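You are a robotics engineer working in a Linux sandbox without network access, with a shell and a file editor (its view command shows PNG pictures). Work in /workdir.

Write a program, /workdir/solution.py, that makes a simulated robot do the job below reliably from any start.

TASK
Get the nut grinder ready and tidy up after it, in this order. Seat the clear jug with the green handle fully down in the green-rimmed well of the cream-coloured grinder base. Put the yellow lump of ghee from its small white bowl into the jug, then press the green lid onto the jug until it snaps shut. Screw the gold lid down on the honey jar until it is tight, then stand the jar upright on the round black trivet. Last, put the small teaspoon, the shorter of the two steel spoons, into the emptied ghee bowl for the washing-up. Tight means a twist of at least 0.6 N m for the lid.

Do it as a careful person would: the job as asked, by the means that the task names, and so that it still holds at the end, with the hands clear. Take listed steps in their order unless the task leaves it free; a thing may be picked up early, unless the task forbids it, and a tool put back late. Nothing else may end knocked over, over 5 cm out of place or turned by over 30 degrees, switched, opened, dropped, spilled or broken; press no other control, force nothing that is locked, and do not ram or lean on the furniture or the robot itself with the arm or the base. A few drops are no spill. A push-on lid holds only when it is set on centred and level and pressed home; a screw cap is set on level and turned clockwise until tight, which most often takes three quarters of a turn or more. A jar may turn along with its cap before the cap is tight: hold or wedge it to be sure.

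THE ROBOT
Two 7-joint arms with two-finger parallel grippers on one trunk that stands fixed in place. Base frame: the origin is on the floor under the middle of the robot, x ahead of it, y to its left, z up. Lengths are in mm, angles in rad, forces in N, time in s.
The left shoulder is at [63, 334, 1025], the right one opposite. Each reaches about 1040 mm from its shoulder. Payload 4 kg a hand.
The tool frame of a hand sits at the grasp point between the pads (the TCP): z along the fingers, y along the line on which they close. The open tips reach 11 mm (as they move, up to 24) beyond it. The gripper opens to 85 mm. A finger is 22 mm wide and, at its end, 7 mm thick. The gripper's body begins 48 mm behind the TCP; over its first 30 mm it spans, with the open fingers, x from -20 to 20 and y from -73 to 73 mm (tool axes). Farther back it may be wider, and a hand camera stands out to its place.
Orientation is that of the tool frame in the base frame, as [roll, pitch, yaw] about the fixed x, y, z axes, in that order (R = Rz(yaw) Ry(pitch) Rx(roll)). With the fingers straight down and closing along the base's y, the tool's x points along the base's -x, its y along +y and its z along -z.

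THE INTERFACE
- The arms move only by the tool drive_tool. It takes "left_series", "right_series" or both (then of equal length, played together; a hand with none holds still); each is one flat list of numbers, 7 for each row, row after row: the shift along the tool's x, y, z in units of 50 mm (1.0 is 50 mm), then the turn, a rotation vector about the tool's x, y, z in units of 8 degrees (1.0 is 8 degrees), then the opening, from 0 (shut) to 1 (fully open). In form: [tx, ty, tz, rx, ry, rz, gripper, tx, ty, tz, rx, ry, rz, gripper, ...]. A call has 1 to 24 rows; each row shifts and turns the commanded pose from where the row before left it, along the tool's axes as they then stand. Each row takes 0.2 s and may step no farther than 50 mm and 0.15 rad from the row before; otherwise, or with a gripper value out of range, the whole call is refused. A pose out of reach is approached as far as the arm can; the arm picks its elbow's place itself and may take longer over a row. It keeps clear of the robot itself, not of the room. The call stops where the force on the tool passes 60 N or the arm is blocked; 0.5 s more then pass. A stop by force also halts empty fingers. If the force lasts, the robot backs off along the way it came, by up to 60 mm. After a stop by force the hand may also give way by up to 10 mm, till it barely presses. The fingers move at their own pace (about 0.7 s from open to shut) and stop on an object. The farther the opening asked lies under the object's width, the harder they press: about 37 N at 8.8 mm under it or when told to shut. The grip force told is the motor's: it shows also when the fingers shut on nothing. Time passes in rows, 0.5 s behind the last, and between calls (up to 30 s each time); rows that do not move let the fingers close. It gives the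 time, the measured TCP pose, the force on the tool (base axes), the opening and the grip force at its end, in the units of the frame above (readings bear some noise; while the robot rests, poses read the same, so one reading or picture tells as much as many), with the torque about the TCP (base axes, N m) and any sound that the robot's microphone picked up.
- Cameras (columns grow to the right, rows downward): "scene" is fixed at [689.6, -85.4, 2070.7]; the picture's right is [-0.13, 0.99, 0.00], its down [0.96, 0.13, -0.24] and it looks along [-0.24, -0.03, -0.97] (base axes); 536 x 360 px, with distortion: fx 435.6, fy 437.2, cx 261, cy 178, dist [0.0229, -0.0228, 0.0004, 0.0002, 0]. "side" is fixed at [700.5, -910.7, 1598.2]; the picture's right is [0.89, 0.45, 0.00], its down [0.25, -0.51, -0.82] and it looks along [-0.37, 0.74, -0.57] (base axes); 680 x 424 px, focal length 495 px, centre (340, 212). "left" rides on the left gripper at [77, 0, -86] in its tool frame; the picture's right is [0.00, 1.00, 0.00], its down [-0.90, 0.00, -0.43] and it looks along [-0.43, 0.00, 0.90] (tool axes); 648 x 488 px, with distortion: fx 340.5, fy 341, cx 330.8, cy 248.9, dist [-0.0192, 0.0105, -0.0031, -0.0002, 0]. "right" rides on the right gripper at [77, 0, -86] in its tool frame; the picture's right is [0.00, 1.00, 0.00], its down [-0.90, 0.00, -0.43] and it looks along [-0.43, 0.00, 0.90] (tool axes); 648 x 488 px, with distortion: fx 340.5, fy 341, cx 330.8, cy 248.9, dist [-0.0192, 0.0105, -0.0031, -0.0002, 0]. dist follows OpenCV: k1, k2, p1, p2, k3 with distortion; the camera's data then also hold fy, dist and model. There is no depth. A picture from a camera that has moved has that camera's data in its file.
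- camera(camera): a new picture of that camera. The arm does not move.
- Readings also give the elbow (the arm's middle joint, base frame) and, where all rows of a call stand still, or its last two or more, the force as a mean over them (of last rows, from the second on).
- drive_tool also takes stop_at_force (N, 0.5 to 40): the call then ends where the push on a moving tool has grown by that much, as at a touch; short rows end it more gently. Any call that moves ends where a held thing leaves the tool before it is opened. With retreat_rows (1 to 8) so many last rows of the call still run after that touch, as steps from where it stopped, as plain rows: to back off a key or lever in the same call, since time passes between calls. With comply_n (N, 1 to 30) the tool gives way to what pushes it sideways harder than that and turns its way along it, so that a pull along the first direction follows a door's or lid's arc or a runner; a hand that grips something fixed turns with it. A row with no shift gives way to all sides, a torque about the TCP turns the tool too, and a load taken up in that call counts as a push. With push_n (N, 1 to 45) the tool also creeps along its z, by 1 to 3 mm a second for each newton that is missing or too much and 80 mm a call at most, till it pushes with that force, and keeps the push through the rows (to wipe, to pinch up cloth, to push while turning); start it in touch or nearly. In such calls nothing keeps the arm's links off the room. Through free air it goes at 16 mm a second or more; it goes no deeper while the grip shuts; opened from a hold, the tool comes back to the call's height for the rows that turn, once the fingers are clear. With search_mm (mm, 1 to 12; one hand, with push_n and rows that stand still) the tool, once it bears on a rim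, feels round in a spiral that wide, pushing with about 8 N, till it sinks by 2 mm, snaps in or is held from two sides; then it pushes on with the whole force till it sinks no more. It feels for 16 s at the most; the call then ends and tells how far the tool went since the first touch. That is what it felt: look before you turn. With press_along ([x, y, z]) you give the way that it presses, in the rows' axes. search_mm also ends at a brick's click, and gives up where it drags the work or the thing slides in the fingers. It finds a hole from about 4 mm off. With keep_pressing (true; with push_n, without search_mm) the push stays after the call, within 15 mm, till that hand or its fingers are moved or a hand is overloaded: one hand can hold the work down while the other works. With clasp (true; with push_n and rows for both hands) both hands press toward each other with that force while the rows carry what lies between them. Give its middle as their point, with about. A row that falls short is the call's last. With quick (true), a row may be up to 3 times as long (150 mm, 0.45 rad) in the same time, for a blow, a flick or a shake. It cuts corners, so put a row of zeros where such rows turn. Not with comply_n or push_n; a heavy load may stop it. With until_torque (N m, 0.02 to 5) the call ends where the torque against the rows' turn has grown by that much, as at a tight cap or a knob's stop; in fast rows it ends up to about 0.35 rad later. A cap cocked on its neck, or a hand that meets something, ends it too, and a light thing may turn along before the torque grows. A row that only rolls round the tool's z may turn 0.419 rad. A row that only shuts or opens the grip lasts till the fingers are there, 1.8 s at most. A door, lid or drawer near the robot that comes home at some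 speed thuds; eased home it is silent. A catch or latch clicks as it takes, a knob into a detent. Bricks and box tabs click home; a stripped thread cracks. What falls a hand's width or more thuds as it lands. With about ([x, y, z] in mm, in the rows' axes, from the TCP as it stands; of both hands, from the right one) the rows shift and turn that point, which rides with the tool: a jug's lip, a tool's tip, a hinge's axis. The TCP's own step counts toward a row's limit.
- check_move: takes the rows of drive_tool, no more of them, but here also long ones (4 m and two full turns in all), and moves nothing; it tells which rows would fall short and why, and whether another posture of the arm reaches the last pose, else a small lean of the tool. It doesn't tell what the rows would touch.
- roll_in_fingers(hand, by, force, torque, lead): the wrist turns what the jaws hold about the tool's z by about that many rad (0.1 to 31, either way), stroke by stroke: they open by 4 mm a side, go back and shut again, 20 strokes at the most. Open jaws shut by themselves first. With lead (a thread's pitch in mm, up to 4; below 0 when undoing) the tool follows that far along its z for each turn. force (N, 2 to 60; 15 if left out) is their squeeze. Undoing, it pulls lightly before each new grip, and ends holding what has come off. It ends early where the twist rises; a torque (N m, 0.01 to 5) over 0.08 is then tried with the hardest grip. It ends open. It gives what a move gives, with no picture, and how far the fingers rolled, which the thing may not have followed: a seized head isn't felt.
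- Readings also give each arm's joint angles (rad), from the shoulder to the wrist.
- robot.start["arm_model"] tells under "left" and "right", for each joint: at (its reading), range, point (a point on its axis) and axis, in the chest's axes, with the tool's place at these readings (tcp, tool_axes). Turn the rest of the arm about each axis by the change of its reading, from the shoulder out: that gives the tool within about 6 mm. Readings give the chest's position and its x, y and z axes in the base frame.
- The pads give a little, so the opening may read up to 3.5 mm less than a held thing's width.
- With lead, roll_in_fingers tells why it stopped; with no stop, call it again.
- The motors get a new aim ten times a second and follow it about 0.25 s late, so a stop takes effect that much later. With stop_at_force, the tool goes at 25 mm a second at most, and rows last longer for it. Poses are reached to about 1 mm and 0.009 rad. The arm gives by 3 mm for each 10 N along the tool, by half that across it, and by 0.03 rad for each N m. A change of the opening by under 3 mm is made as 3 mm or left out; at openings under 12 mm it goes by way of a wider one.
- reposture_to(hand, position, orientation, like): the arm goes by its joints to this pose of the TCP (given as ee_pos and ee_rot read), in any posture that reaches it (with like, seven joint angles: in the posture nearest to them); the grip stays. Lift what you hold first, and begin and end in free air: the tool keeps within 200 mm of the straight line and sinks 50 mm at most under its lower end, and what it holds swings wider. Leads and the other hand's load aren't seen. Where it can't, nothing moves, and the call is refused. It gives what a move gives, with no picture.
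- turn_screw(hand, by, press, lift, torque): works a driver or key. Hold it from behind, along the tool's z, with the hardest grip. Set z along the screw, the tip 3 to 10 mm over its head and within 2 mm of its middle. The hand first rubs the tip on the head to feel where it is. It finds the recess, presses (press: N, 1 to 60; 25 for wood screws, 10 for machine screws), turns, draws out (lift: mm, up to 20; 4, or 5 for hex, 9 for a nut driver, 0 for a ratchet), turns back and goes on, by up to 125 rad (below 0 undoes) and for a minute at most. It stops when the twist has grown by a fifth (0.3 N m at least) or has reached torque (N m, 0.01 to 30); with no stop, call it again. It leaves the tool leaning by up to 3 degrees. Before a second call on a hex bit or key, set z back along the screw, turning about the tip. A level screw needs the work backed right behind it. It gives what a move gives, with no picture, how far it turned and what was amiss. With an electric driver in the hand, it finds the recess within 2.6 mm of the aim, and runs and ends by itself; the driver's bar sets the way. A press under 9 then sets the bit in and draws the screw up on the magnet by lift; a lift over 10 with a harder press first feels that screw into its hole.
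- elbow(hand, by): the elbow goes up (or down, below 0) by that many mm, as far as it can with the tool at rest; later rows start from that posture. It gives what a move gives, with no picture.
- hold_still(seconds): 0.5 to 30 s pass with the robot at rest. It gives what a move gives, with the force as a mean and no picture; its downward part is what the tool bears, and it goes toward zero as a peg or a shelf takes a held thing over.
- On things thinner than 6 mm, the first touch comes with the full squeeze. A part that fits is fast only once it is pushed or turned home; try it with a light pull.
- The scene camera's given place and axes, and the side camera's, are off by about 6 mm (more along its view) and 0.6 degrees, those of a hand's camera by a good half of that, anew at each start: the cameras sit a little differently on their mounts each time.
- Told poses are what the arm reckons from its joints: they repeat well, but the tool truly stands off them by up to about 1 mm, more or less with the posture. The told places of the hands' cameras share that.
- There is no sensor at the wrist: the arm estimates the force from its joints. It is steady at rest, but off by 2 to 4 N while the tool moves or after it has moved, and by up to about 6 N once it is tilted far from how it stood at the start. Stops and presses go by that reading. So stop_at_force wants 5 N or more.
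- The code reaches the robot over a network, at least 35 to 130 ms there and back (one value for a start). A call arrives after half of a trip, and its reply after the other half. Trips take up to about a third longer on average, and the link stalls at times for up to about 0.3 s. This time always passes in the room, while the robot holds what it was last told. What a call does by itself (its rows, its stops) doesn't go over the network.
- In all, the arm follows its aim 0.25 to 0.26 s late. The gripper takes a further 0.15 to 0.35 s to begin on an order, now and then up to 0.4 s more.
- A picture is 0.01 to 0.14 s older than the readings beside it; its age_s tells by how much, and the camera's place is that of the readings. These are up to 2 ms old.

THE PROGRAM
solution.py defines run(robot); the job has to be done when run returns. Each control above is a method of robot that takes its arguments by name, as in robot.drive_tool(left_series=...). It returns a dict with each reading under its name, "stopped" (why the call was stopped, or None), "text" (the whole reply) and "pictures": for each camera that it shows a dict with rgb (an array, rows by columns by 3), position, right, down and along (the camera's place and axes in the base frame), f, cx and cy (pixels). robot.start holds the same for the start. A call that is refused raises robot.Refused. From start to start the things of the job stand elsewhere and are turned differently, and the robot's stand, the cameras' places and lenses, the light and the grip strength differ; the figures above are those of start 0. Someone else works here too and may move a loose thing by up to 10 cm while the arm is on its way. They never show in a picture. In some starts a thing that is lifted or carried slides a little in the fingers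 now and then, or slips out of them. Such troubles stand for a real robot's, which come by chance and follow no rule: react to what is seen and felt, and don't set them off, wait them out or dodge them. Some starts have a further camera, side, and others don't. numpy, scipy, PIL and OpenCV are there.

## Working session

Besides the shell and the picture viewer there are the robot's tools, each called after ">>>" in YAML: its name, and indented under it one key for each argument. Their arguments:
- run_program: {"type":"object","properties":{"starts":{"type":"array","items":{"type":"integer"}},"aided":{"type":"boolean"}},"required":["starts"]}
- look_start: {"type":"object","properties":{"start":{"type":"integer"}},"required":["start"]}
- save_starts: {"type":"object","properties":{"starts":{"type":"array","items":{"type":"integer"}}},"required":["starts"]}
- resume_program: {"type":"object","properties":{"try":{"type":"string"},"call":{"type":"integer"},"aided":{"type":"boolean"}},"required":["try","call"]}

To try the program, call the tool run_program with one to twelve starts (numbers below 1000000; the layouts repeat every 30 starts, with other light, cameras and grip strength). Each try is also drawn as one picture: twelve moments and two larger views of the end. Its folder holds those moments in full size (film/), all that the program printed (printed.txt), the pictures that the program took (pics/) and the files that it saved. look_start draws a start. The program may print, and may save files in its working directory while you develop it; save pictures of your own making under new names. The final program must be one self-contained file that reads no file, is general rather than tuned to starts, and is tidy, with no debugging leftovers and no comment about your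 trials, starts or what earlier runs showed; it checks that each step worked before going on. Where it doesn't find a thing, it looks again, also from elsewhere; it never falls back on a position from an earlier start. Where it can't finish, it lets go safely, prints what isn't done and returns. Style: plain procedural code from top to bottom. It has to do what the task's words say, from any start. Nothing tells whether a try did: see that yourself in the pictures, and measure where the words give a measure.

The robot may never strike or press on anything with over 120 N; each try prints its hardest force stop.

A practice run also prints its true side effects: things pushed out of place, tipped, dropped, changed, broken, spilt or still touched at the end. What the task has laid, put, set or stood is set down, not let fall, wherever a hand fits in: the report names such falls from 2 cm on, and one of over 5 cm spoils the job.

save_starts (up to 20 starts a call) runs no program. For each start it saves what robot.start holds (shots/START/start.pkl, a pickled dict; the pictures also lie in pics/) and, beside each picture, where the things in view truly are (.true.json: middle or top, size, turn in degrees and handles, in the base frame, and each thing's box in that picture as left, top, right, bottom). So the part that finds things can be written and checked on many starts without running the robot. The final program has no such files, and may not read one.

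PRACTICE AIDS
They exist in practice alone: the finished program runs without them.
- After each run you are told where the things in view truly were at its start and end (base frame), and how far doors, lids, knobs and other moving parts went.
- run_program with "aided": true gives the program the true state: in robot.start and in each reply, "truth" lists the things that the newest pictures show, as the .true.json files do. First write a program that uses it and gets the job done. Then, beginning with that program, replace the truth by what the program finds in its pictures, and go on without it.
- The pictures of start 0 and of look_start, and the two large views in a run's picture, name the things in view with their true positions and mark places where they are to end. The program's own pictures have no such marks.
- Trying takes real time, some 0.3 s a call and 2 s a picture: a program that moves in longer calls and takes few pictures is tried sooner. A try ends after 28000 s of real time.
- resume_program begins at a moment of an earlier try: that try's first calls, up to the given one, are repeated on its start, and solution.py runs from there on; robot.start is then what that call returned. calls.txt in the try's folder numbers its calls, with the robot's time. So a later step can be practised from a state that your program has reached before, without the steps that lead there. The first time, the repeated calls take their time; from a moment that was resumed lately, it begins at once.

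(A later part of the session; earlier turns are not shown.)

View /tmp/g.png

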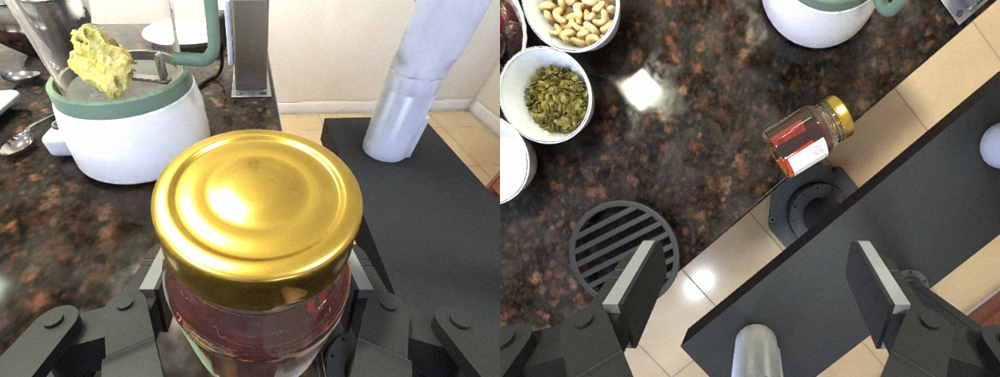

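```bash
cd /workdir; wc dev/final.py; sed -n 1,420p dev/final.py
```

```text
 1256  7460 55322 dev/final.py
"""Gets the nut grinder ready and tidies up after it.

Lengths are in mm and angles in degrees unless said otherwise. Things are found with the hand cameras, by fitting
their known outlines and colours to the pictures. Each step first looks whether its work is done and acts only if it
is not, so running a step again both checks and mends it.
"""
import cv2
import numpy as np
from numpy.linalg import norm
from scipy.optimize import least_squares
from scipy.spatial.transform import Rotation

TABLE = 900.0                       # height of the counter
HIGH = TABLE + 265                  # a hand travels over everything at this height
JAR_CARRY = TABLE + 86              # the hand carries the jar at this height
EYE = TABLE + 380                   # a hand camera looks down from this height
COUNTER = (np.array([560.0, 0.0]), np.array([330.0, 660.0]))    # middle and half size of the part that is searched
SHOULDER = {"left": np.array([60.0, 330.0, 1025.0]), "right": np.array([60.0, -330.0, 1025.0])}
PARKED = {"left": np.array([350.0, 460.0, 1200.0]), "right": np.array([350.0, -460.0, 1200.0])}
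OTHER = {"left": "right", "right": "left"}
CAMERA = np.array([77.0, 0.0, -86.0])                           # in the tool's frame
DOWNWARD = np.diag([1.0, -1.0, -1.0])
UP = np.array([0.0, 0.0, 1.0])
TIGHT = 0.9                         # N m: the twist asked for, and a margin for the reading

# The feet of things that stand on others, as heights over the counter.
IN_WELL, ON_JUG, ON_JAR, ON_TRIVET = 74, 175, 87, 18

# rings: (height, radius) of round edges. patches: (height, inner radius, outer radius, colour, weight).
# feet: the heights at which the thing may stand. sure: the least score for a view from straight above.
# close: the least score and the greatest offset for a half hidden view from close by.
THINGS = {
    "well": dict(rings=[(87, 66.7), (87, 61.3)],
                 patches=[(87, 0, 14, "green", 0.5), (87, 45, 64, "green", 0.5), (87, 71, 76, "green", -0.5)],
                 feet=[0], sure=1.4),
    "jug": dict(rings=[(110, 62.5), (110, 59.8)], patches=[],
                feet=[0, IN_WELL, IN_WELL + 7, IN_WELL + 14], sure=0.68, close=(0.15, 6)),
    "ghee": dict(rings=[], patches=[(28, 0, 19, "yellow", 0.6), (28, 0, 28, "yellow", 0.6), (28, 36, 46, "yellow", -1)],
                 feet=[0], sure=0.5, close=(0.4, 12)),
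    "green lid": dict(rings=[(11.5, 66.6), (34, 16.7)], patches=[(11, 35, 63, "green", 0.7), (35, 0, 13, "green", -0.7)],
                      feet=[0, ON_JUG, ON_JUG + 5, ON_JUG + 10], sure=0.95, close=(0.7, 4)),
    "gold lid": dict(rings=[(13, 28.8), (13, 13.8)], patches=[(13, 18, 28, "gold", 0.7), (13, 35, 42, "gold", -0.7)],
                     feet=[0, ON_TRIVET, ON_JAR, ON_JAR + ON_TRIVET], sure=0.95, close=(0.6, 3.5)),
    "jar": dict(rings=[(96, 25.5), (96, 23.5), (60, 35.5)], patches=[(55, 0, 18, "red", 0.25), (55, 42, 52, "red", -0.25)],
                feet=[0]),
    "honey": dict(rings=[(85, 21.7)], patches=[(85, 0, 21, "red", 0.7), (85, 23, 27, "red", -0.7)],
                  feet=[0], sure=0.9, close=(0.7, 4)),
    "trivet": dict(rings=[(17, 79.6), (17, 71.6)], patches=[(17, 73, 78, "grey", 0.3)], feet=[0], sure=0.75),
    "bowl": dict(rings=[(49.5, 58.2)], patches=[(49, 46, 55, "white", 0.3), (15, 0, 20, "white", 0.7)], feet=[0], sure=1.4),
    "teaspoon": dict(feet=[0], sure=0.95, close=(0.5, 5)),
}
# Half the teaspoon's width along its length, from the end of its handle to its tip.
SPOON = np.array([[-69.5, -68, -64, -50, -20, 0, 20, 24, 27, 32, 38, 46, 54, 61, 67, 70],
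                  [0, 3, 4.5, 4.5, 3.5, 2.7, 2.4, 3.2, 8, 11.7, 13.7, 14.6, 13.3, 10.5, 6, 0]]).T
LONG_SPOON = 1.35                   # the other spoon's size, as a multiple of the teaspoon's

S = {}                              # the robot, its latest readings and all that has been found out


class Setback(Exception):
    """Something was not as it should be, and the step has to begin again."""


class Slipped(Setback):
    """The fingers no longer feel what they held."""


# ------------------------------------------------------------------------------------------------------- geometry

def rotvec(v):
    return Rotation.from_rotvec(np.asarray(v, float)).as_matrix()


def about_z(degrees):
    return rotvec(np.radians(degrees) * UP)


def turn_between(R0, R1):
    return Rotation.from_matrix(R1 @ R0.T).as_rotvec()


def wrap(degrees):
    return (degrees + 180.0) % 360.0 - 180.0


def unit(degrees):
    return np.stack([np.cos(np.radians(degrees)), np.sin(np.radians(degrees))], -1)


def angle(v):
    return np.degrees(np.arctan2(v[1], v[0]))


def at(xy, z):
    xy = np.asarray(xy, float)[..., :2]
    return np.concatenate([xy, np.full(xy.shape[:-1] + (1,), z, float)], -1)


def grid(centre, half, step):
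    nx, ny = np.round(np.broadcast_to(half, 2) / step)
    return centre + step * np.stack(np.meshgrid(np.arange(-nx, nx + 1), np.arange(-ny, ny + 1), indexing="ij"), -1)


# ------------------------------------------------------------------------------------------------------- pictures

def above(x, limit, soft):
    return np.clip((x - limit) / soft + 0.5, 0.0, 1.0)


def blur(image, sigma):
    return cv2.GaussianBlur(image, (0, 0), sigma)


def hues(rgb):
    """How far each pixel leans to green, and how far from blue to red, whatever its brightness."""
    r, g, b = cv2.split(blur(rgb, 1.0) + 4)
    return np.log(g * g / (r * b)), np.log(r / b)


def colour_maps(rgb):
    """For each colour that tells things apart, how much of it each pixel has, from 0 to 1."""
    r, g, b = cv2.split(blur(rgb, 1.0) + 4)
    tint, warmth = hues(rgb)
    yellow = above(tint, 0.29, 0.08) * above(tint - 0.47 * warmth, 0, 0.08) * above(r - b, 62, 20)
    burnt_out = above(np.minimum(r, g), 248, 8) * above(blur(yellow, 9), 0.12, 0.08)
    return {"yellow": np.maximum(yellow, burnt_out),
            "green": above(tint, 0.22, 0.08) * above(-warmth, -0.52, 0.12) * above(g, 55, 20),
            "gold": above(tint, 0.3, 0.15) * above(warmth, 0.7, 0.2) * above(g, 55, 30),
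            "white": above(-abs(tint - 0.05), -0.17, 0.08) * above(-warmth, -0.42, 0.15) * above(g, 95, 40),
            "grey": above(-abs(tint), -0.12, 0.08) * above(-warmth, -0.3, 0.15) * above(-g, -150, 60),
            "steel": above(-abs(tint), -0.17, 0.1) * above(-warmth, -0.36, 0.2) * above(b, 62, 40),
            "red": above(-tint, 0.2, 0.2),
            "streaked": above(abs(np.log(g / blur(g, 3))), 0.07, 0.02)}


def make_view(picture, tool, opening, seat):
    """A hand camera's picture as layers, with NaN where the fingers hide the room, and the camera's data."""
    u, _, vt = np.linalg.svd(np.array([picture["right"], picture["down"], picture["along"]], float))
    view = reseated({"told": (np.array(picture["position"], float), u @ vt), "tool": tool,
                     "f": np.array([picture["f"], picture.get("fy", picture["f"])], float),
                     "c": np.array([picture["cx"], picture["cy"]], float),
                     "dist": np.array(picture.get("dist", np.zeros(5)), float)}, seat)
    rgb = view["rgb"] = np.asarray(picture["rgb"], np.float32)
    sight = rays(view, np.stack(np.meshgrid(np.arange(rgb.shape[1]), np.arange(rgb.shape[0])), -1)) @ tool[1]
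    eye = (view["at"] - tool[0]) @ tool[1]
    hidden = np.zeros(rgb.shape[:2], bool)
    for x in (13, -13):
        _, y, z = np.moveaxis(eye + sight * ((x - eye[0]) / np.minimum(sight[..., :1], -1e-3)), -1, 0)
        out = abs(y) - opening / 2
        hidden |= (z < 27 - opening / 7) & (out > -2.5) & (out < 15 + 1.5 * np.maximum(10 - z, 0))
    hidden |= z < -32
    for name, layer in {"log": np.log(rgb + 12), **colour_maps(rgb)}.items():
        view[name] = layer.astype(np.float32)
        view[name][hidden] = np.nan
    return view


def reseated(view, seat):
    """The view with its camera shifted and turned by the error of its mount."""
    position, axes = view["told"]
    return {**view, "at": position + seat[:3] @ axes, "axes": rotvec(seat[3:]) @ axes}


def distort(n, d):
    x, y = n[..., 0], n[..., 1]
    r2 = np.minimum(x * x + y * y, 2.5)
    k = 1 + r2 * (d[0] + r2 * (d[1] + r2 * d[4]))
    return np.stack([x * k + 2 * d[2] * x * y + d[3] * (r2 + 2 * x * x),
                     y * k + d[2] * (r2 + 2 * y * y) + 2 * d[3] * x * y], -1)


def project(view, points):
    q = (points - view["at"]) @ view["axes"].T
    return distort(np.clip(q[..., :2] / np.maximum(q[..., 2:], 1e-3), -5, 5), view["dist"]) * view["f"] + view["c"]


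def rays(view, pixels):
    n = seen = (pixels - view["c"]) / view["f"]
    for _ in range(3):
        n = n + seen - distort(n, view["dist"])
    return at(n, 1.0) @ view["axes"]


def on_plane(view, sight, point, normal):
    return view["at"] + sight * ((point - view["at"]) @ normal / (sight @ normal))[..., None]


def sample(view, layer, points):
    """A layer of the view at a 2-D array of points in the room; NaN where they are not seen."""
    pixels = project(view, points).astype(np.float32)
    return cv2.remap(view[layer], pixels[..., 0], pixels[..., 1], cv2.INTER_LINEAR, borderValue=(np.nan,) * 4)


def area_of(view, layer, centre, radius, height):
    """How many square mm of a level disc have a colour."""
    cells = grid(centre, radius, 1.0)
    return np.nansum(sample(view, layer, at(cells, TABLE + height))[norm(cells - centre, axis=-1) < radius])


def peak(score):
    """Row and column of the best score, to a fraction of a cell."""
    i, j = np.unravel_index(score[1:-1, 1:-1].argmax(), np.array(score.shape) - 2)
    near = score[i:i + 3, j:j + 3]
    slope = np.array([near[2, 1] - near[0, 1], near[1, 2] - near[1, 0]]) / 2
    bow = 2 * near[1, 1] - np.array([near[2, 1] + near[0, 1], near[1, 2] + near[1, 0]])
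    return np.array([i, j]) + 1 + np.clip(slope / np.maximum(bow, 1e-9), -1, 1)


def stone_matches(views, centre, reach):
    """Rows of two views' numbers and the pixels at which they show the same spot of the stone counter."""
    points = at(grid(centre, 330, 1.0), TABLE)
    stone = []
    for view in views:
        tone = sample(view, "log", points)
        dark = cv2.blur((tone.max(-1) < np.log(160)).astype(np.float32), (49, 49)) > 0.995
        brown = cv2.blur(np.nan_to_num(tone[..., 0] - tone[..., 2]), (37, 37)) > 0.08
        red = np.nan_to_num(tone[..., 0], nan=4.0)
        stone.append((blur(red, 1.2) - blur(red, 6), dark & brown))
    found = []
    wide = 18 + reach
    for a, (first, bare_a) in enumerate(stone):
        for b, (second, bare_b) in enumerate(stone[:a]):
            for i, j in 40 + 24 * np.argwhere((bare_a & bare_b)[40:-40:24, 40:-40:24]):
                score = cv2.matchTemplate(second[i - wide:i + wide + 1, j - wide:j + wide + 1],
                                          first[i - 18:i + 19, j - 18:j + 19], cv2.TM_CCOEFF_NORMED)
                if score[1:-1, 1:-1].max() >= max(0.7, score.max()):
                    there = points[i, j] + at(peak(score) - reach, 0)
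                    found.append([a, b, *project(views[a], points[i, j]), *project(views[b], there)])
    return np.array(found).reshape(-1, 6)


def seat_misfit(seat, views, pairs, spread):
    gap = np.zeros((len(pairs), 3))
    for k, view in enumerate(reseated(view, seat) for view in views):
        first, second = pairs[:, 0] == k, pairs[:, 1] == k
        gap[first] += on_plane(view, rays(view, pairs[first, 2:4]), TABLE * UP, UP)
        gap[second] -= on_plane(view, rays(view, pairs[second, 4:6]), TABLE * UP, UP)
    return np.concatenate([gap[:, :2].ravel(), 0.7 * seat / spread])


def find_seat(views, centre):
    """The error of a hand camera's mount: the one with which its views agree about the counter."""
    spread = np.array([2.5, 2.5, 3.5, 0.005, 0.005, 0.005])
    seat = np.zeros(6)
    for reach in (18, 4):
        pairs = stone_matches([reseated(view, seat) for view in views], centre, reach)
        seat = least_squares(seat_misfit, seat, args=(views, pairs, spread), loss="soft_l1", f_scale=0.7,
                             x_scale=spread).x
    return seat


# ------------------------------------------------------------------------------------------------- finding things

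def edge_layers(image, faint):
    """Cosine and sine of twice the direction across the edges, fading where they are faint, and a layer of ones."""
    down, right = (cv2.Sobel(image, -1, *order) / 8 for order in ((0, 1), (1, 0)))
    strength = (down ** 2 + right ** 2).sum(-1) + faint ** 2
    return np.dstack([(down ** 2 - right ** 2).sum(-1), 2 * (down * right).sum(-1), strength]) / strength[..., None]


def edge_field(views, points, step):
    """The edge layers at a level grid of points, summed over the views."""
    total = 0
    for view in views:
        pixels_per_step = step * view["f"][0] / norm(points - view["at"], axis=-1)
        total += np.nan_to_num(edge_layers(sample(view, "log", points), 0.1 * np.minimum(pixels_per_step, 1.0)))
    return total.astype(np.float32)


def colour_field(views, points, colour):
    """A colour at the points, summed over the views, and the count of views that see each."""
    values = np.array([sample(view, colour, points) for view in views])
    return np.dstack([np.nansum(values, 0), np.isfinite(values).sum(0)]).astype(np.float32)


def gather(field, kernels):
    """Mean of a field under its kernels. Its last layer counts the views; what is little seen counts little."""
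    sums = [cv2.filter2D(field[..., k], -1, kernel.astype(np.float32), borderType=cv2.BORDER_CONSTANT)
            for k, kernel in enumerate(kernels)]
    return sum(sums[:-1]) / np.maximum(sums[-1], 0.35 * sums[-1] + 0.45 * kernels[-1].sum())


def round_score(views, name, cells, step, foot):
    """How well a round thing fits the views, for each cell as its middle."""
    rings = THINGS[name]["rings"]
    score = 0
    for height in sorted({h for h, _ in rings}):
        radii = [r for h, r in rings if h == height]
        offset = grid(np.zeros(2), max(radii) + 2 * step, step)
        band = sum(np.maximum(1 - abs(norm(offset, axis=-1) - r) / step, 0) for r in radii)
        twice = 2 * np.arctan2(offset[..., 1], offset[..., 0])
        field = edge_field(views, at(cells, TABLE + foot + height), step)
        score += gather(field, [band * np.cos(twice), band * np.sin(twice), band]) * len(radii) / len(rings)
    for height, inner, outer, colour, weight in THINGS[name]["patches"]:
        radius = norm(grid(np.zeros(2), outer, step), axis=-1)
        band = (radius >= inner) & (radius <= outer)
        score += weight * gather(colour_field(views, at(cells, TABLE + foot + height), colour), [band, band])
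    return score


def handle_of(views, centre, foot):
    """Direction of the jug's green handle, and how plainly it shows."""
    points = at(centre + unit(np.arange(360))[:, None] * np.arange(68, 92, 2)[:, None], TABLE + foot + 93)
    green, seen = colour_field(views, points, "green").sum(1).T
    bar = sum(np.roll(green / np.maximum(seen, 6), k) for k in range(-3, 4)) / 7
    score = bar - np.maximum(np.roll(bar, 12), np.roll(bar, -12))
    return float(score.argmax()), score.max()


def spoon_kernels(turn, step, size):
    """Kernels for a spoon with its head along turn: three for its outline, and two for its contrast."""
    outline = size * np.concatenate([SPOON, SPOON[-2:0:-1] * [1, -1]]) @ np.array([unit(turn), unit(turn + 90)])
    n = int(80 * size / step)
    body = cv2.fillPoly(np.zeros((6 * n + 3, 6 * n + 3), np.uint8),
                        [np.round(3 * outline[:, ::-1] / step + 3 * n + 1).astype(np.int32)], 1)
    depth = cv2.distanceTransform(body, cv2.DIST_L2, 5) - cv2.distanceTransform(1 - body, cv2.DIST_L2, 5)
    depth = blur(depth, 2)[1::3, 1::3] * step / 3
    twice = 2 * np.arctan2(*np.gradient(depth)[::-1])
    edge = np.maximum(1 - abs(depth) / step, 0)
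    inside, beside = (part / part.sum() for part in (depth > 0.5, abs(depth + 6) < 2.5))
    lone_edge = edge - 0.7 * edge.sum() * beside
    return [lone_edge * np.cos(twice), lone_edge * np.sin(twice), edge], [inside - beside, inside]


def spoon_score(views, cells, step, turns, size=1.0):
    """How well a spoon fits the views, for each cell as its middle, and with which of the turns."""
    points = at(cells, TABLE + 11 * size)
    edges, steel = edge_field(views, points, step), colour_field(views, points, "steel")
    best, best_turn = np.full(cells.shape[:2], -9.0), np.zeros(cells.shape[:2])
    for turn in turns:
        outline, contrast = spoon_kernels(turn, step, size)
        score = gather(edges, outline) + 0.6 * gather(steel, contrast)
        best_turn[score > best] = turn
        best = np.maximum(best, score)
    return best, best_turn


def refine(views, guess, half):
    """The fit of a thing within a few mm of a guess. A fit holds name, xy, foot, turn and score."""
    name, foot, turn = guess["name"], guess["foot"], guess["turn"]
    cells = grid(guess["xy"], half + 84, 0.7)
    inner = (slice(120, -120),) * 2
    if name == "teaspoon":
        score, turns = (layer[inner] for layer in spoon_score(views, cells, 0.7, turn + np.arange(-3, 4)))
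        turn = turns.flat[score.argmax()]
    else:
        score = round_score(views, name, cells, 0.7, foot)[inner]
    xy, score = cells[inner][0, 0] + 0.7 * peak(score), score.max()
    if name == "jug":
        turn, plain = handle_of(views, xy, foot)
        score += 0.5 * plain
    return {"name": name, "xy": xy, "foot": foot, "turn": turn, "score": score}


def is_lookalike(views, fit):
    """Whether a fit of the ghee is in truth the gold lid, or one of the teaspoon the long spoon."""
    if fit["name"] == "ghee":
        return refine(views, {**fit, "name": "gold lid"}, 8)["score"] > 1.1
    if fit["name"] == "teaspoon":
        longer, _ = spoon_score(views, grid(fit["xy"], 135, 1.0), 1.0, fit["turn"] + np.arange(-4, 5, 2), LONG_SPOON)
        return longer[110:-110, 110:-110].max() > fit["score"]
    return False


def best_fit(views, name, centre, half):
    """The best fit of a thing within half of centre along x and y."""
    step = 1.5 if name == "teaspoon" else 2.0
    cells = grid(centre, half + 84, step)
    guesses = []
    for foot in THINGS[name]["feet"]:
        if name == "teaspoon":
            score, turns = spoon_score(views, cells, step, np.arange(0, 360, 4))
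        else:
            score, turns = round_score(views, name, cells, step, foot), np.zeros(cells.shape[:2])
        score[(abs(cells - centre) > half).any(-1)] = -9
        tops = np.flatnonzero(score == cv2.dilate(score, np.ones((15, 15))))
        for k in tops[np.argsort(-score.flat[tops])[:25]]:
            xy = cells.reshape(-1, 2)[k]
            handle = 0.5 * handle_of(views, xy, foot)[1] if name == "jug" else 0
            guesses.append({"name": name, "xy": xy, "foot": foot, "turn": turns.flat[k], "score": score.flat[k] + handle})
    fits = [refine(views, guess, 5) for guess in sorted(guesses, key=lambda guess: -guess["score"])[:4]]
    for fit in sorted(fits, key=lambda fit: -fit["score"]):
        if not is_lookalike(views, fit):
            return fit
    return {**fits[0], "xy": np.array(centre), "score": 0.0}


def edge_match(view, points, along, tries):
    """How well the view's edges run along a held thing's lines, for each try of three shifts and a tilt."""
    p, R = view["tool"]
    turns = (R @ rotvec(np.radians(tries[:, 3:]) * [0, 1, 0])).transpose(0, 2, 1)
    places = p + (tries[:, :3] @ R.T)[:, None] + points @ turns
    tangent = project(view, places + 0.2 * along @ turns) - project(view, places)
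    twice = 2 * np.arctan2(-tangent[..., 1], tangent[..., 0])
    edges = sample(view, "edges", places)
    return edges[..., 0] * np.cos(twice) + edges[..., 1] * np.sin(twice)


def held_jug(view, foot, axes):
    """The middle of the held jug's foot and its axes in the tool's frame, from those that it was taken with.

    It may have slid along the fingers or turned about their closing line since.
    """
    view = {**view, "edges": edge_layers(blur(view["log"], 1.0), 0.12)}
    rings = [(h, r, unit(np.linspace(0, 360, int(30 + 1.5 * r), endpoint=False)))
             for h, r in THINGS["jug"]["rings"] + [(28, 6), (3, 56.5)]]
    points = foot + np.concatenate([at(r * spokes, h) for h, r, spokes in rings]) @ axes.T
    along = np.concatenate([at(spokes[:, ::-1] * [-1, 1], 0) for _, _, spokes in rings]) @ axes.T
    best = np.zeros(4)
    for spans in ([4, 1, 16, 15], [1.5, 1, 2, 3], [0.5, 0.5, 0.6, 1]):
        steps = [span * np.linspace(-1, 1, n) for span, n in zip(spans, (7, 3, 21, 21))]
        tries = best + np.stack(np.meshgrid(*steps), -1).reshape(-1, 4)
        match = np.concatenate([edge_match(view, points, along, batch) for batch in np.array_split(tries, 21)])
        seen = np.isfinite(match).sum(1)
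        score = np.nansum(match, 1) / np.maximum(seen, seen.mean() + 1)
        best = tries[score.argmax()]
    if score.max() < 0.28:
        raise Setback("the jug does not sit in the fingers as it should")
    tilt = rotvec([0, np.radians(best[3]), 0])
    return best[:3] + tilt @ foot, tilt @ axes
```

```bash
cd /workdir; sed -n 420,850p dev/final.py
```

```text
    return best[:3] + tilt @ foot, tilt @ axes


def outline_misfit(change, view, sight, foot, axes, rings):
    up = rotvec([*change[3:], 0]) @ axes[:, 2]
    middles = [(foot + change[:3] + height * up, radius) for height, radius in rings]
    return np.min([norm(on_plane(view, sight, middle, up) - middle, axis=1) - radius for middle, radius in middles], 0)


def fit_outline(view, sight, foot, axes, rings, scale):
    """The foot and axes of a round thing whose outline lies on lines of sight, and how many of those agree."""
    fit = least_squares(outline_misfit, np.zeros(5), args=(view, sight, foot, axes, rings), loss="cauchy",
                        f_scale=scale, x_scale=[1, 1, 1, 0.02, 0.02])
    return foot + fit.x[:3], rotvec([*fit.x[3:], 0]) @ axes, (abs(fit.fun) < 1).sum()


def held_green_lid(view, foot, axes):
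    """The middle of the held green lid's foot and its axes in the tool's frame, from those that it was taken with."""
    height, radius = rim = THINGS["green lid"]["rings"][0]
    p, R = view["tool"]
    foot, axes = p + R @ foot, R @ axes
    rows = np.arange(180)
    for reach in (18, 6, 3):
        spokes = at(unit(2.0 * rows), 0)[:, None] @ axes.T
        points = foot + height * axes[:, 2] + spokes * np.arange(radius - reach, radius + reach, 0.25)[:, None]
        tone = cv2.GaussianBlur(np.exp(sample(view, "log", points)), (7, 3), 1.2)
        slope = np.nan_to_num(norm(np.gradient(tone, axis=1), axis=-1))
        edge = slope.argmax(1)
        good = (sample(view, "green", points - 2.5 * spokes)[rows, edge] > 0.5) & (slope[rows, edge] > 2)
        if good.sum() < 40:
            raise Setback("the green lid does not sit in the fingers as it should")
        foot, axes, _ = fit_outline(view, points[rows, edge][good] - view["at"], foot, axes, [rim], reach / 10)
    return R.T @ (foot - p), R.T @ axes


def held_gold_lid(view, foot, axes):
    """The middle of the held gold lid's foot and its axes in the tool's frame, from those that it was taken with."""
    tint, warmth = hues(view["rgb"])
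    outlines, _ = cv2.findContours(((tint > 0.33) & (warmth > 0.55)).astype(np.uint8), cv2.RETR_EXTERNAL,
                                   cv2.CHAIN_APPROX_NONE)
    p, R = view["tool"]
    foot, axes, agreeing = p + R @ foot, R @ axes, 0
    for scale in (3, 0.4) if outlines else ():
        sight = rays(view, max(outlines, key=cv2.contourArea)[:, 0])
        foot, axes, agreeing = fit_outline(view, sight, foot, axes, [(0, 29), (10, 29.1), (13, 28.3)], scale)
    if agreeing < 200 or norm(foot - p) > 70:
        raise Setback("the gold lid does not sit in the fingers as it should")
    return R.T @ (foot - p), R.T @ axes


# --------------------------------------------------------------------------------------------------------- moving

def note(reply):
    """Keeps the readings and the sounds of a reply."""
    S.update({key: value for key, value in reply.items() if key.startswith(("left_", "right_"))})
    S["heard"] += "".join(line for line in reply.get("text", "").splitlines() if line.startswith("heard"))
    return reply


def pose(hand):
    return np.array(S[hand + "_ee_pos"], float), Rotation.from_euler("xyz", S[hand + "_ee_rot"]).as_matrix()


def outward(hand, p):
    return angle(p[:2] - SHOULDER[hand][:2])


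def orient(heading, lean=(0.0, 0.0)):
    """The tool's axes with its camera toward heading, and its fingers swung from straight down by the vector lean."""
    return rotvec(np.radians([lean[1], -lean[0], 0.0])) @ about_z(heading) @ DOWNWARD


def heading_and_lean(R):
    level = norm(R[:2, 2])
    lean = np.degrees(np.arctan2(level, -R[2, 2])) * R[:2, 2] / max(level, 1e-9)
    return angle(orient(0, lean).T @ R[:, 0] * [1, -1, -1]), lean


def wrist_of(p, R):
    return p - 309.5 * R[:, 2]


def reaches(hand, p, R):
    return norm(wrist_of(p, R) - SHOULDER[hand]) < 715


def within_reach(hand, p, R):
    """The tool's axes, leaning outward as far as the arm needs it to get to p."""
    heading, lean = heading_and_lean(R)
    for extra in range(60):
        R = orient(heading, lean + extra * unit(outward(hand, p)))
        if reaches(hand, p, R):
            break
    return R


def rows_to(hand, p1, R1, step, turn):
    """Rows from the commanded pose to another, turning the way round that the wrist allows."""
    p0, R0 = p, R = S["aim"][hand]
    (heading0, lean0), (heading1, lean1) = heading_and_lean(R0), heading_and_lean(R1)
    out0, out1 = outward(hand, p0), outward(hand, p1)
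    swing = wrap(heading1 - out1) - wrap(heading0 - out0) + wrap(out1 - out0)
    count = max(1, int(np.ceil(max(norm(p1 - p0) / step, (abs(swing) + norm(lean1 - lean0)) / turn))))
    rows = []
    for share in np.arange(1, count + 1) / count:
        q, Q = p0 + share * (p1 - p0), orient(heading0 + share * swing, lean0 + share * (lean1 - lean0))
        rows.append([*(R.T @ (q - p) / 50), *(R.T @ turn_between(R, Q) / np.radians(8)), S["opening"][hand] / 85])
        p, R = q, Q
    return rows


def drive(hand, rows, **options):
    for first in range(0, len(rows), 24):
        series = [float(x) for row in rows[first:first + 24] for x in row]
        reply = note(S["robot"].drive_tool(**{hand + "_series": series}, **options))
        if reply["stopped"]:
            S["aim"] = {each: pose(each) for each in SHOULDER}
            break
    return reply


def move(hand, p, R=None, step=45.0, turn=8.05, touch=None):
    """Moves the tool to a pose. With touch (N) it ends at a contact, and tells whether there was one."""
    p0, R0 = S["aim"][hand]
    R = R0 if R is None else R
    force = np.array(S[hand + "_force"])
    reply = drive(hand, rows_to(hand, p, R, step, turn), **({"stop_at_force": touch} if touch else {}))
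    p1, R1 = pose(hand)
    stopped = reply["stopped"]
    if stopped and touch and "row's line" in stopped:
        way = (p - p0) / norm(p - p0)
        S["aim"][hand] = (p0 + way * ((p1 - p0) @ way), R)
        return True
    if stopped:
        raise (Slipped if "left the tool" in stopped else Setback)(stopped)
    gap, twist = norm(p1 - p), turn_between(R, R1)
    if "out of reach" in reply["text"] and (gap > 8 or norm(twist) > 0.1):
        S["aim"][hand] = (p1, R1)
        raise Setback(f"the {hand} arm fell short")
    # In free air the readings keep the reckoning of the commanded pose from drifting.
    if norm(p - p0) > 40 and (gap > 2.5 or norm(twist) > 0.02):
        S["aim"][hand] = (p1, R1)
        if gap > 40 or norm(S[hand + "_force"] - force) > 15:
            raise Setback(f"the {hand} hand met something")
        return move(hand, p, R, step, turn, touch)
    trust = 0.25 if gap < 2 and norm(S[hand + "_force"]) < 3 else 0.0
    S["aim"][hand] = (p + trust * (p1 - p), rotvec(trust * twist) @ R)
    return False


def resync(hand):
    """Takes a free hand's pose as the commanded one, if the reckoning has strayed from it."""
    if norm(pose(hand)[0] - S["aim"][hand][0]) > 2:
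        S["aim"][hand] = pose(hand)


def shift(hand, by, **options):
    return move(hand, S["aim"][hand][0] + by, **options)


def grip(hand, opening):
    S["opening"][hand] = opening
    drive(hand, [[0, 0, 0, 0, 0, 0, opening / 85]])


def rise(hand, z=HIGH, step=45.0):
    p, R = S["aim"][hand]
    if p[2] < z - 3:
        move(hand, at(p, z), within_reach(hand, at(p, z), R), step)


def travel(hand, p, R, z=HIGH, step=45.0):
    """Goes up to the height z, across, and warily down to a pose. Tells whether it got there without a touch."""
    if norm((p - S["aim"][hand][0])[:2]) > 12:
        rise(hand, z, step)
        if p[2] < z - 3:
            move(hand, at(p, z), within_reach(hand, at(p, z), R), step)
    return not move(hand, p, R, 20, touch=12)


def side_heading(xy):
    """The heading at which the left hand holds a thing from the side with its arm well bent."""
    far = norm(xy[:2] - SHOULDER["left"][:2])
    return outward("left", xy) - np.degrees(np.arccos(np.clip((far ** 2 + 291 ** 2 - 305 ** 2) / (2 * far * 291), -1, 1)))


def from_side(heading):
    return orient(heading, 70 * unit(heading))


def is_sideways(hand):
    return hand == "left" and S["left_joint angles"][5] < 0


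def take_posture(hand, p, R, elbow, wrist):
    """Goes to a pose by the arm's joints, with the elbow up, and with it and the wrist bent by about so many rad."""
    out = np.radians(outward(hand, wrist_of(p, R)))
    like = [float(out if hand == "right" else -out), 0, 0, elbow, 0, wrist, 0]
    for _ in range(6):
        try:
            note(S["robot"].reposture_to(hand=hand, position=p.tolist(), like=like,
                                         orientation=Rotation.from_matrix(R).as_euler("xyz").tolist()))
        except S["robot"].Refused:
            continue
        if norm(pose(hand)[0] - p) < 3:
            S["aim"][hand] = (p, R)
            return
        S["aim"][hand] = pose(hand)
    raise Setback(f"the {hand} arm did not get into its posture")


def sideways_poses():
    """Two poses that lead the left hand from working downward to working sideways: pointing out, then turned in."""
    R = orient(25, 85 * unit(25))
    return [(SHOULDER["left"] + at(300 * unit(25), 200) + 309.5 * R[:, 2], R),
            (PARKED["left"], from_side(side_heading(PARKED["left"])))]


def turn_sideways():
    pointing_out, turned_in = sideways_poses()
    park("left")
    take_posture("left", *pointing_out, 2.1, -0.7)
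    move("left", *turned_in)


def park(hand):
    """Takes the hand out to its side, and leaves the arm in its plain posture."""
    p = PARKED[hand]
    R = orient(outward(hand, p))
    rise(hand)
    if is_sideways(hand):
        for waypoint in reversed(sideways_poses()):
            move(hand, *waypoint)
    elif norm(S["aim"][hand][0] - p) > 5:
        move(hand, p, R)
    if is_sideways(hand) or abs(S[hand + "_joint angles"][2]) > 0.6:
        take_posture(hand, p, R, 1.3, 1.7)


# -------------------------------------------------------------------------------------------------------- looking

def take_view(hand):
    picture = note(S["robot"].camera(camera=hand))["pictures"][hand]
    return make_view(picture, pose(hand), S[hand + "_grip_width"], S["seat"].get(hand, np.zeros(6)))


def view_from(hand, xy, R):
    rise(hand)
    if hand not in S["taken"]:
        S["opening"][hand] = 85
    move(hand, at(xy, EYE) - R @ CAMERA, R)
    return take_view(hand)


def look(hand, xy, spin=0.0, lean=None):
    """A view from straight above a place, or from as near to that as the arm reaches."""
    out = outward(hand, xy)
    if lean is None:
        lean = np.clip((norm(xy - SHOULDER[hand][:2]) - 240) / 7, 0, 12 if hand in S["taken"] else 20)
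    for back in range(0, 300, 3):
        eye, R = xy - back * unit(out), orient(out + spin, (lean + back / 6) * unit(out))
        if reaches(hand, at(eye, EYE) - R @ CAMERA, R):
            break
    return view_from(hand, eye, R)


def survey():
    """Looks over the whole counter with both hands. The first time, it also finds how their cameras sit."""
    S["survey"] = []
    for hand, side in (("right", -1), ("left", 1)):
        park(OTHER[hand])
        views = [look(hand, np.array([x, side * y]), side * spin, lean) for x, y, spin, lean in
                 [(480, 420, 0, 15), (640, 290, 0, 20), (540, 210, 75, 12),
                  (540, 30, 0, 30), (420, 60, 0, 15), (430, 230, -75, 12)]]
        if hand not in S["seat"]:
            S["seat"][hand] = find_seat(views, np.array([520.0, side * 200.0]))
        S["survey"] += [reseated(view, S["seat"][hand]) for view in views]


def search(name):
    """Notes where the latest survey shows a thing. Bowls are alike, so the ghee's is sought only near its place."""
    region = (S["place"]["bowl"], 110) if name == "bowl" else COUNTER
    S["place"][name] = best_fit(S["survey"], "jar" if name == "honey" else name, *region)["xy"]


def follow(hand, name):
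    """The fit of a thing at or near its last place as seen from straight above, with that view; or None."""
    xy = S["place"][name]
    for _ in range(3):
        view = look(hand, xy)
        fit = best_fit([view], name, xy, 110)
        if norm(fit["xy"] - xy) < 15:
            if fit["score"] < THINGS[name]["sure"]:
                return None
            if fit["foot"] > 0:
                # A second view, from a little aside, tells for sure how high it stands.
                shift(hand, at(-70 * unit(outward(hand, xy)), 0))
                fit = best_fit([view, take_view(hand)], name, fit["xy"], 15)
            S["place"][name] = fit["xy"]
            return {**fit, "view": view}
        xy = fit["xy"]
    return None


def locate(hand, name):
    """The fit of a thing, for which the whole counter is looked over again if it is not near its last place."""
    if name not in S["place"]:
        search(name)
    park(OTHER[hand])
    fit = follow(hand, name)
    if fit is None:
        survey()
        search(name)
        park(OTHER[hand])
        fit = follow(hand, name)
    if fit is None:
        raise Setback(f"the {name} is not to be seen")
    return fit


def confirm(hand, fit):
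    """Makes sure that a thing is still where it was found."""
    least, offset = THINGS[fit["name"]]["close"]
    now = refine([take_view(hand)], fit, 7)
    if now["score"] < least or norm(now["xy"] - fit["xy"]) > offset:
        raise Setback(f"the {fit['name']} is no longer where it was")


def watch(hand, name, heading):
    """The place of a thing over which the other hand stands, checked by a slanted look along heading."""
    xy = S["place"][name]
    view = view_from(hand, xy - 190 * unit(heading), orient(heading, 35 * unit(heading)))
    if refine([view], {"name": name, "xy": xy, "foot": 0, "turn": 0}, 4)["score"] < 0.6 * THINGS[name]["sure"]:
        fit = best_fit([view], name, xy, 110)
        if fit["score"] > 0.7 * THINGS[name]["sure"]:
            S["place"][name] = fit["xy"]
    return S["place"][name]


# ------------------------------------------------------------------------------------------------------- handling

def clearance(p, R, opening):
    """How far the hand keeps from the tall things that are known."""
    parts = [(x, side * y, z) for side in (1, -1) for x, y, z in
             [(11, opening / 2 + 13, 10), (-11, opening / 2 + 13, 10), (20, opening / 2 + 34, -40),
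              (-20, opening / 2 + 34, -40), (-55, 16, -83), (96, 14, -84), (82, 45, -137)]]
    body = 46 * unit(np.arange(0, 360, 45))
    points = p + np.concatenate([parts, at(body, -80), at(body, -170)]) @ R.T
    return min(np.maximum(norm(points[:, :2] - xy, axis=1) - radius, points[:, 2] - TABLE - top).min()
               for xy, radius, top in S["tall"].values())


def best_grasp(options, opening):
    """Of options (cost, p, R, ...), the cheapest that keeps clear of tall things and has not been barred before."""
    costs = []
    for cost, p, R, *_ in options:
        barred = sum(norm(p - q) < 25 and norm(turn_between(R, Q)) < 0.3 for q, Q in S["barred"])
        costs.append(cost + 20 * max(0, 12 - clearance(p, R, opening)) + 200 * barred)
    return options[int(np.argmin(costs))][1:]


def upright_grasp(hand, p, opening):
    """The tool's axes for taking a round thing at p from above."""
    options = [(abs(spin), p, within_reach(hand, p + 55 * UP, orient(outward(hand, p) + spin)))
               for spin in range(-135, 136, 15)]
    return best_grasp(options, opening)[1]


def reach_down(hand, fit, p, R, opening, slack):
    """Lowers the open fingers round a thing. They may touch down up to slack before the pose."""
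    S["opening"][hand] = opening
    if not travel(hand, p + 55 * UP, R):
        raise Setback(f"something is in the way of the {hand} hand")
    confirm(hand, fit)
    if move(hand, p, step=5, touch=6):
        if pose(hand)[0][2] > p[2] + slack:
            S["barred"].append((p, R))
            raise Setback(f"something bars the way to the {fit['name']}")
        shift(hand, UP)
    confirm(hand, fit)


def remember_grasp(hand, carry):
    """Notes how to put back what the hand is about to take: the pose, the opening and the height to carry it at."""
    S["taken"][hand] = (*S["aim"][hand], S["opening"][hand], carry)


def take(hand, fit, width, carry=HIGH):
    """Shuts the fingers on a thing of a known width. Gives the middle of its foot and its axes in the tool's frame."""
    remember_grasp(hand, carry)
    grip(hand, 0)
    if not width[0] < S[hand + "_grip_width"] < width[1]:
        raise Setback(f"the fingers missed the {fit['name']}")
    p, R = pose(hand)
    return R.T @ (at(fit["xy"], TABLE + fit["foot"]) - p), R.T


def release(hand, opening):
    S["taken"].pop(hand, None)
    grip(hand, opening)


def withdraw(hand):
    """Backs the hand out along its fingers, having let go of what it is not meant to carry."""
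    if hand not in S["taken"] and S[hand + "_finger_force"] > 1:
        grip(hand, min(S[hand + "_grip_width"] + 12, 85))
    p, R = S["aim"][hand]
    if p[2] < HIGH - 30:
        p = p - 60 * R[:, 2]
        move(hand, p, within_reach(hand, p, R), step=20)


def levelled(R, axes):
    """The tool's axes turned the least way that makes a held thing stand upright."""
    up = R @ axes[:, 2]
    return rotvec(np.cross(up, UP)) @ R


def lower_into(hand, held, grasp, xy, floor, rim, hop, touch, feel=False):
    """Sets a held thing's foot down at the height floor. If it lands on the rim, it tries by hops to each side.

    Before each try, held tells from a picture how the thing sits in the fingers. With feel, the hand also feels
    round on the rim for the way in.
    """
    for offset in [(0, 0), *hop * unit(np.arange(0, 360, 60)), *2 * hop * unit(np.arange(15, 360, 45))]:
        foot, axes = held(take_view(hand), *grasp)
        if foot[2] < grasp[0][2] - 15:
            raise Setback("it has slid so far up that the fingertips are in its way")
        R = levelled(S["aim"][hand][1], axes)
        p = at(xy + offset, TABLE + floor) - R @ foot
        move(hand, p + (rim + 8) * UP, R, step=10)
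```

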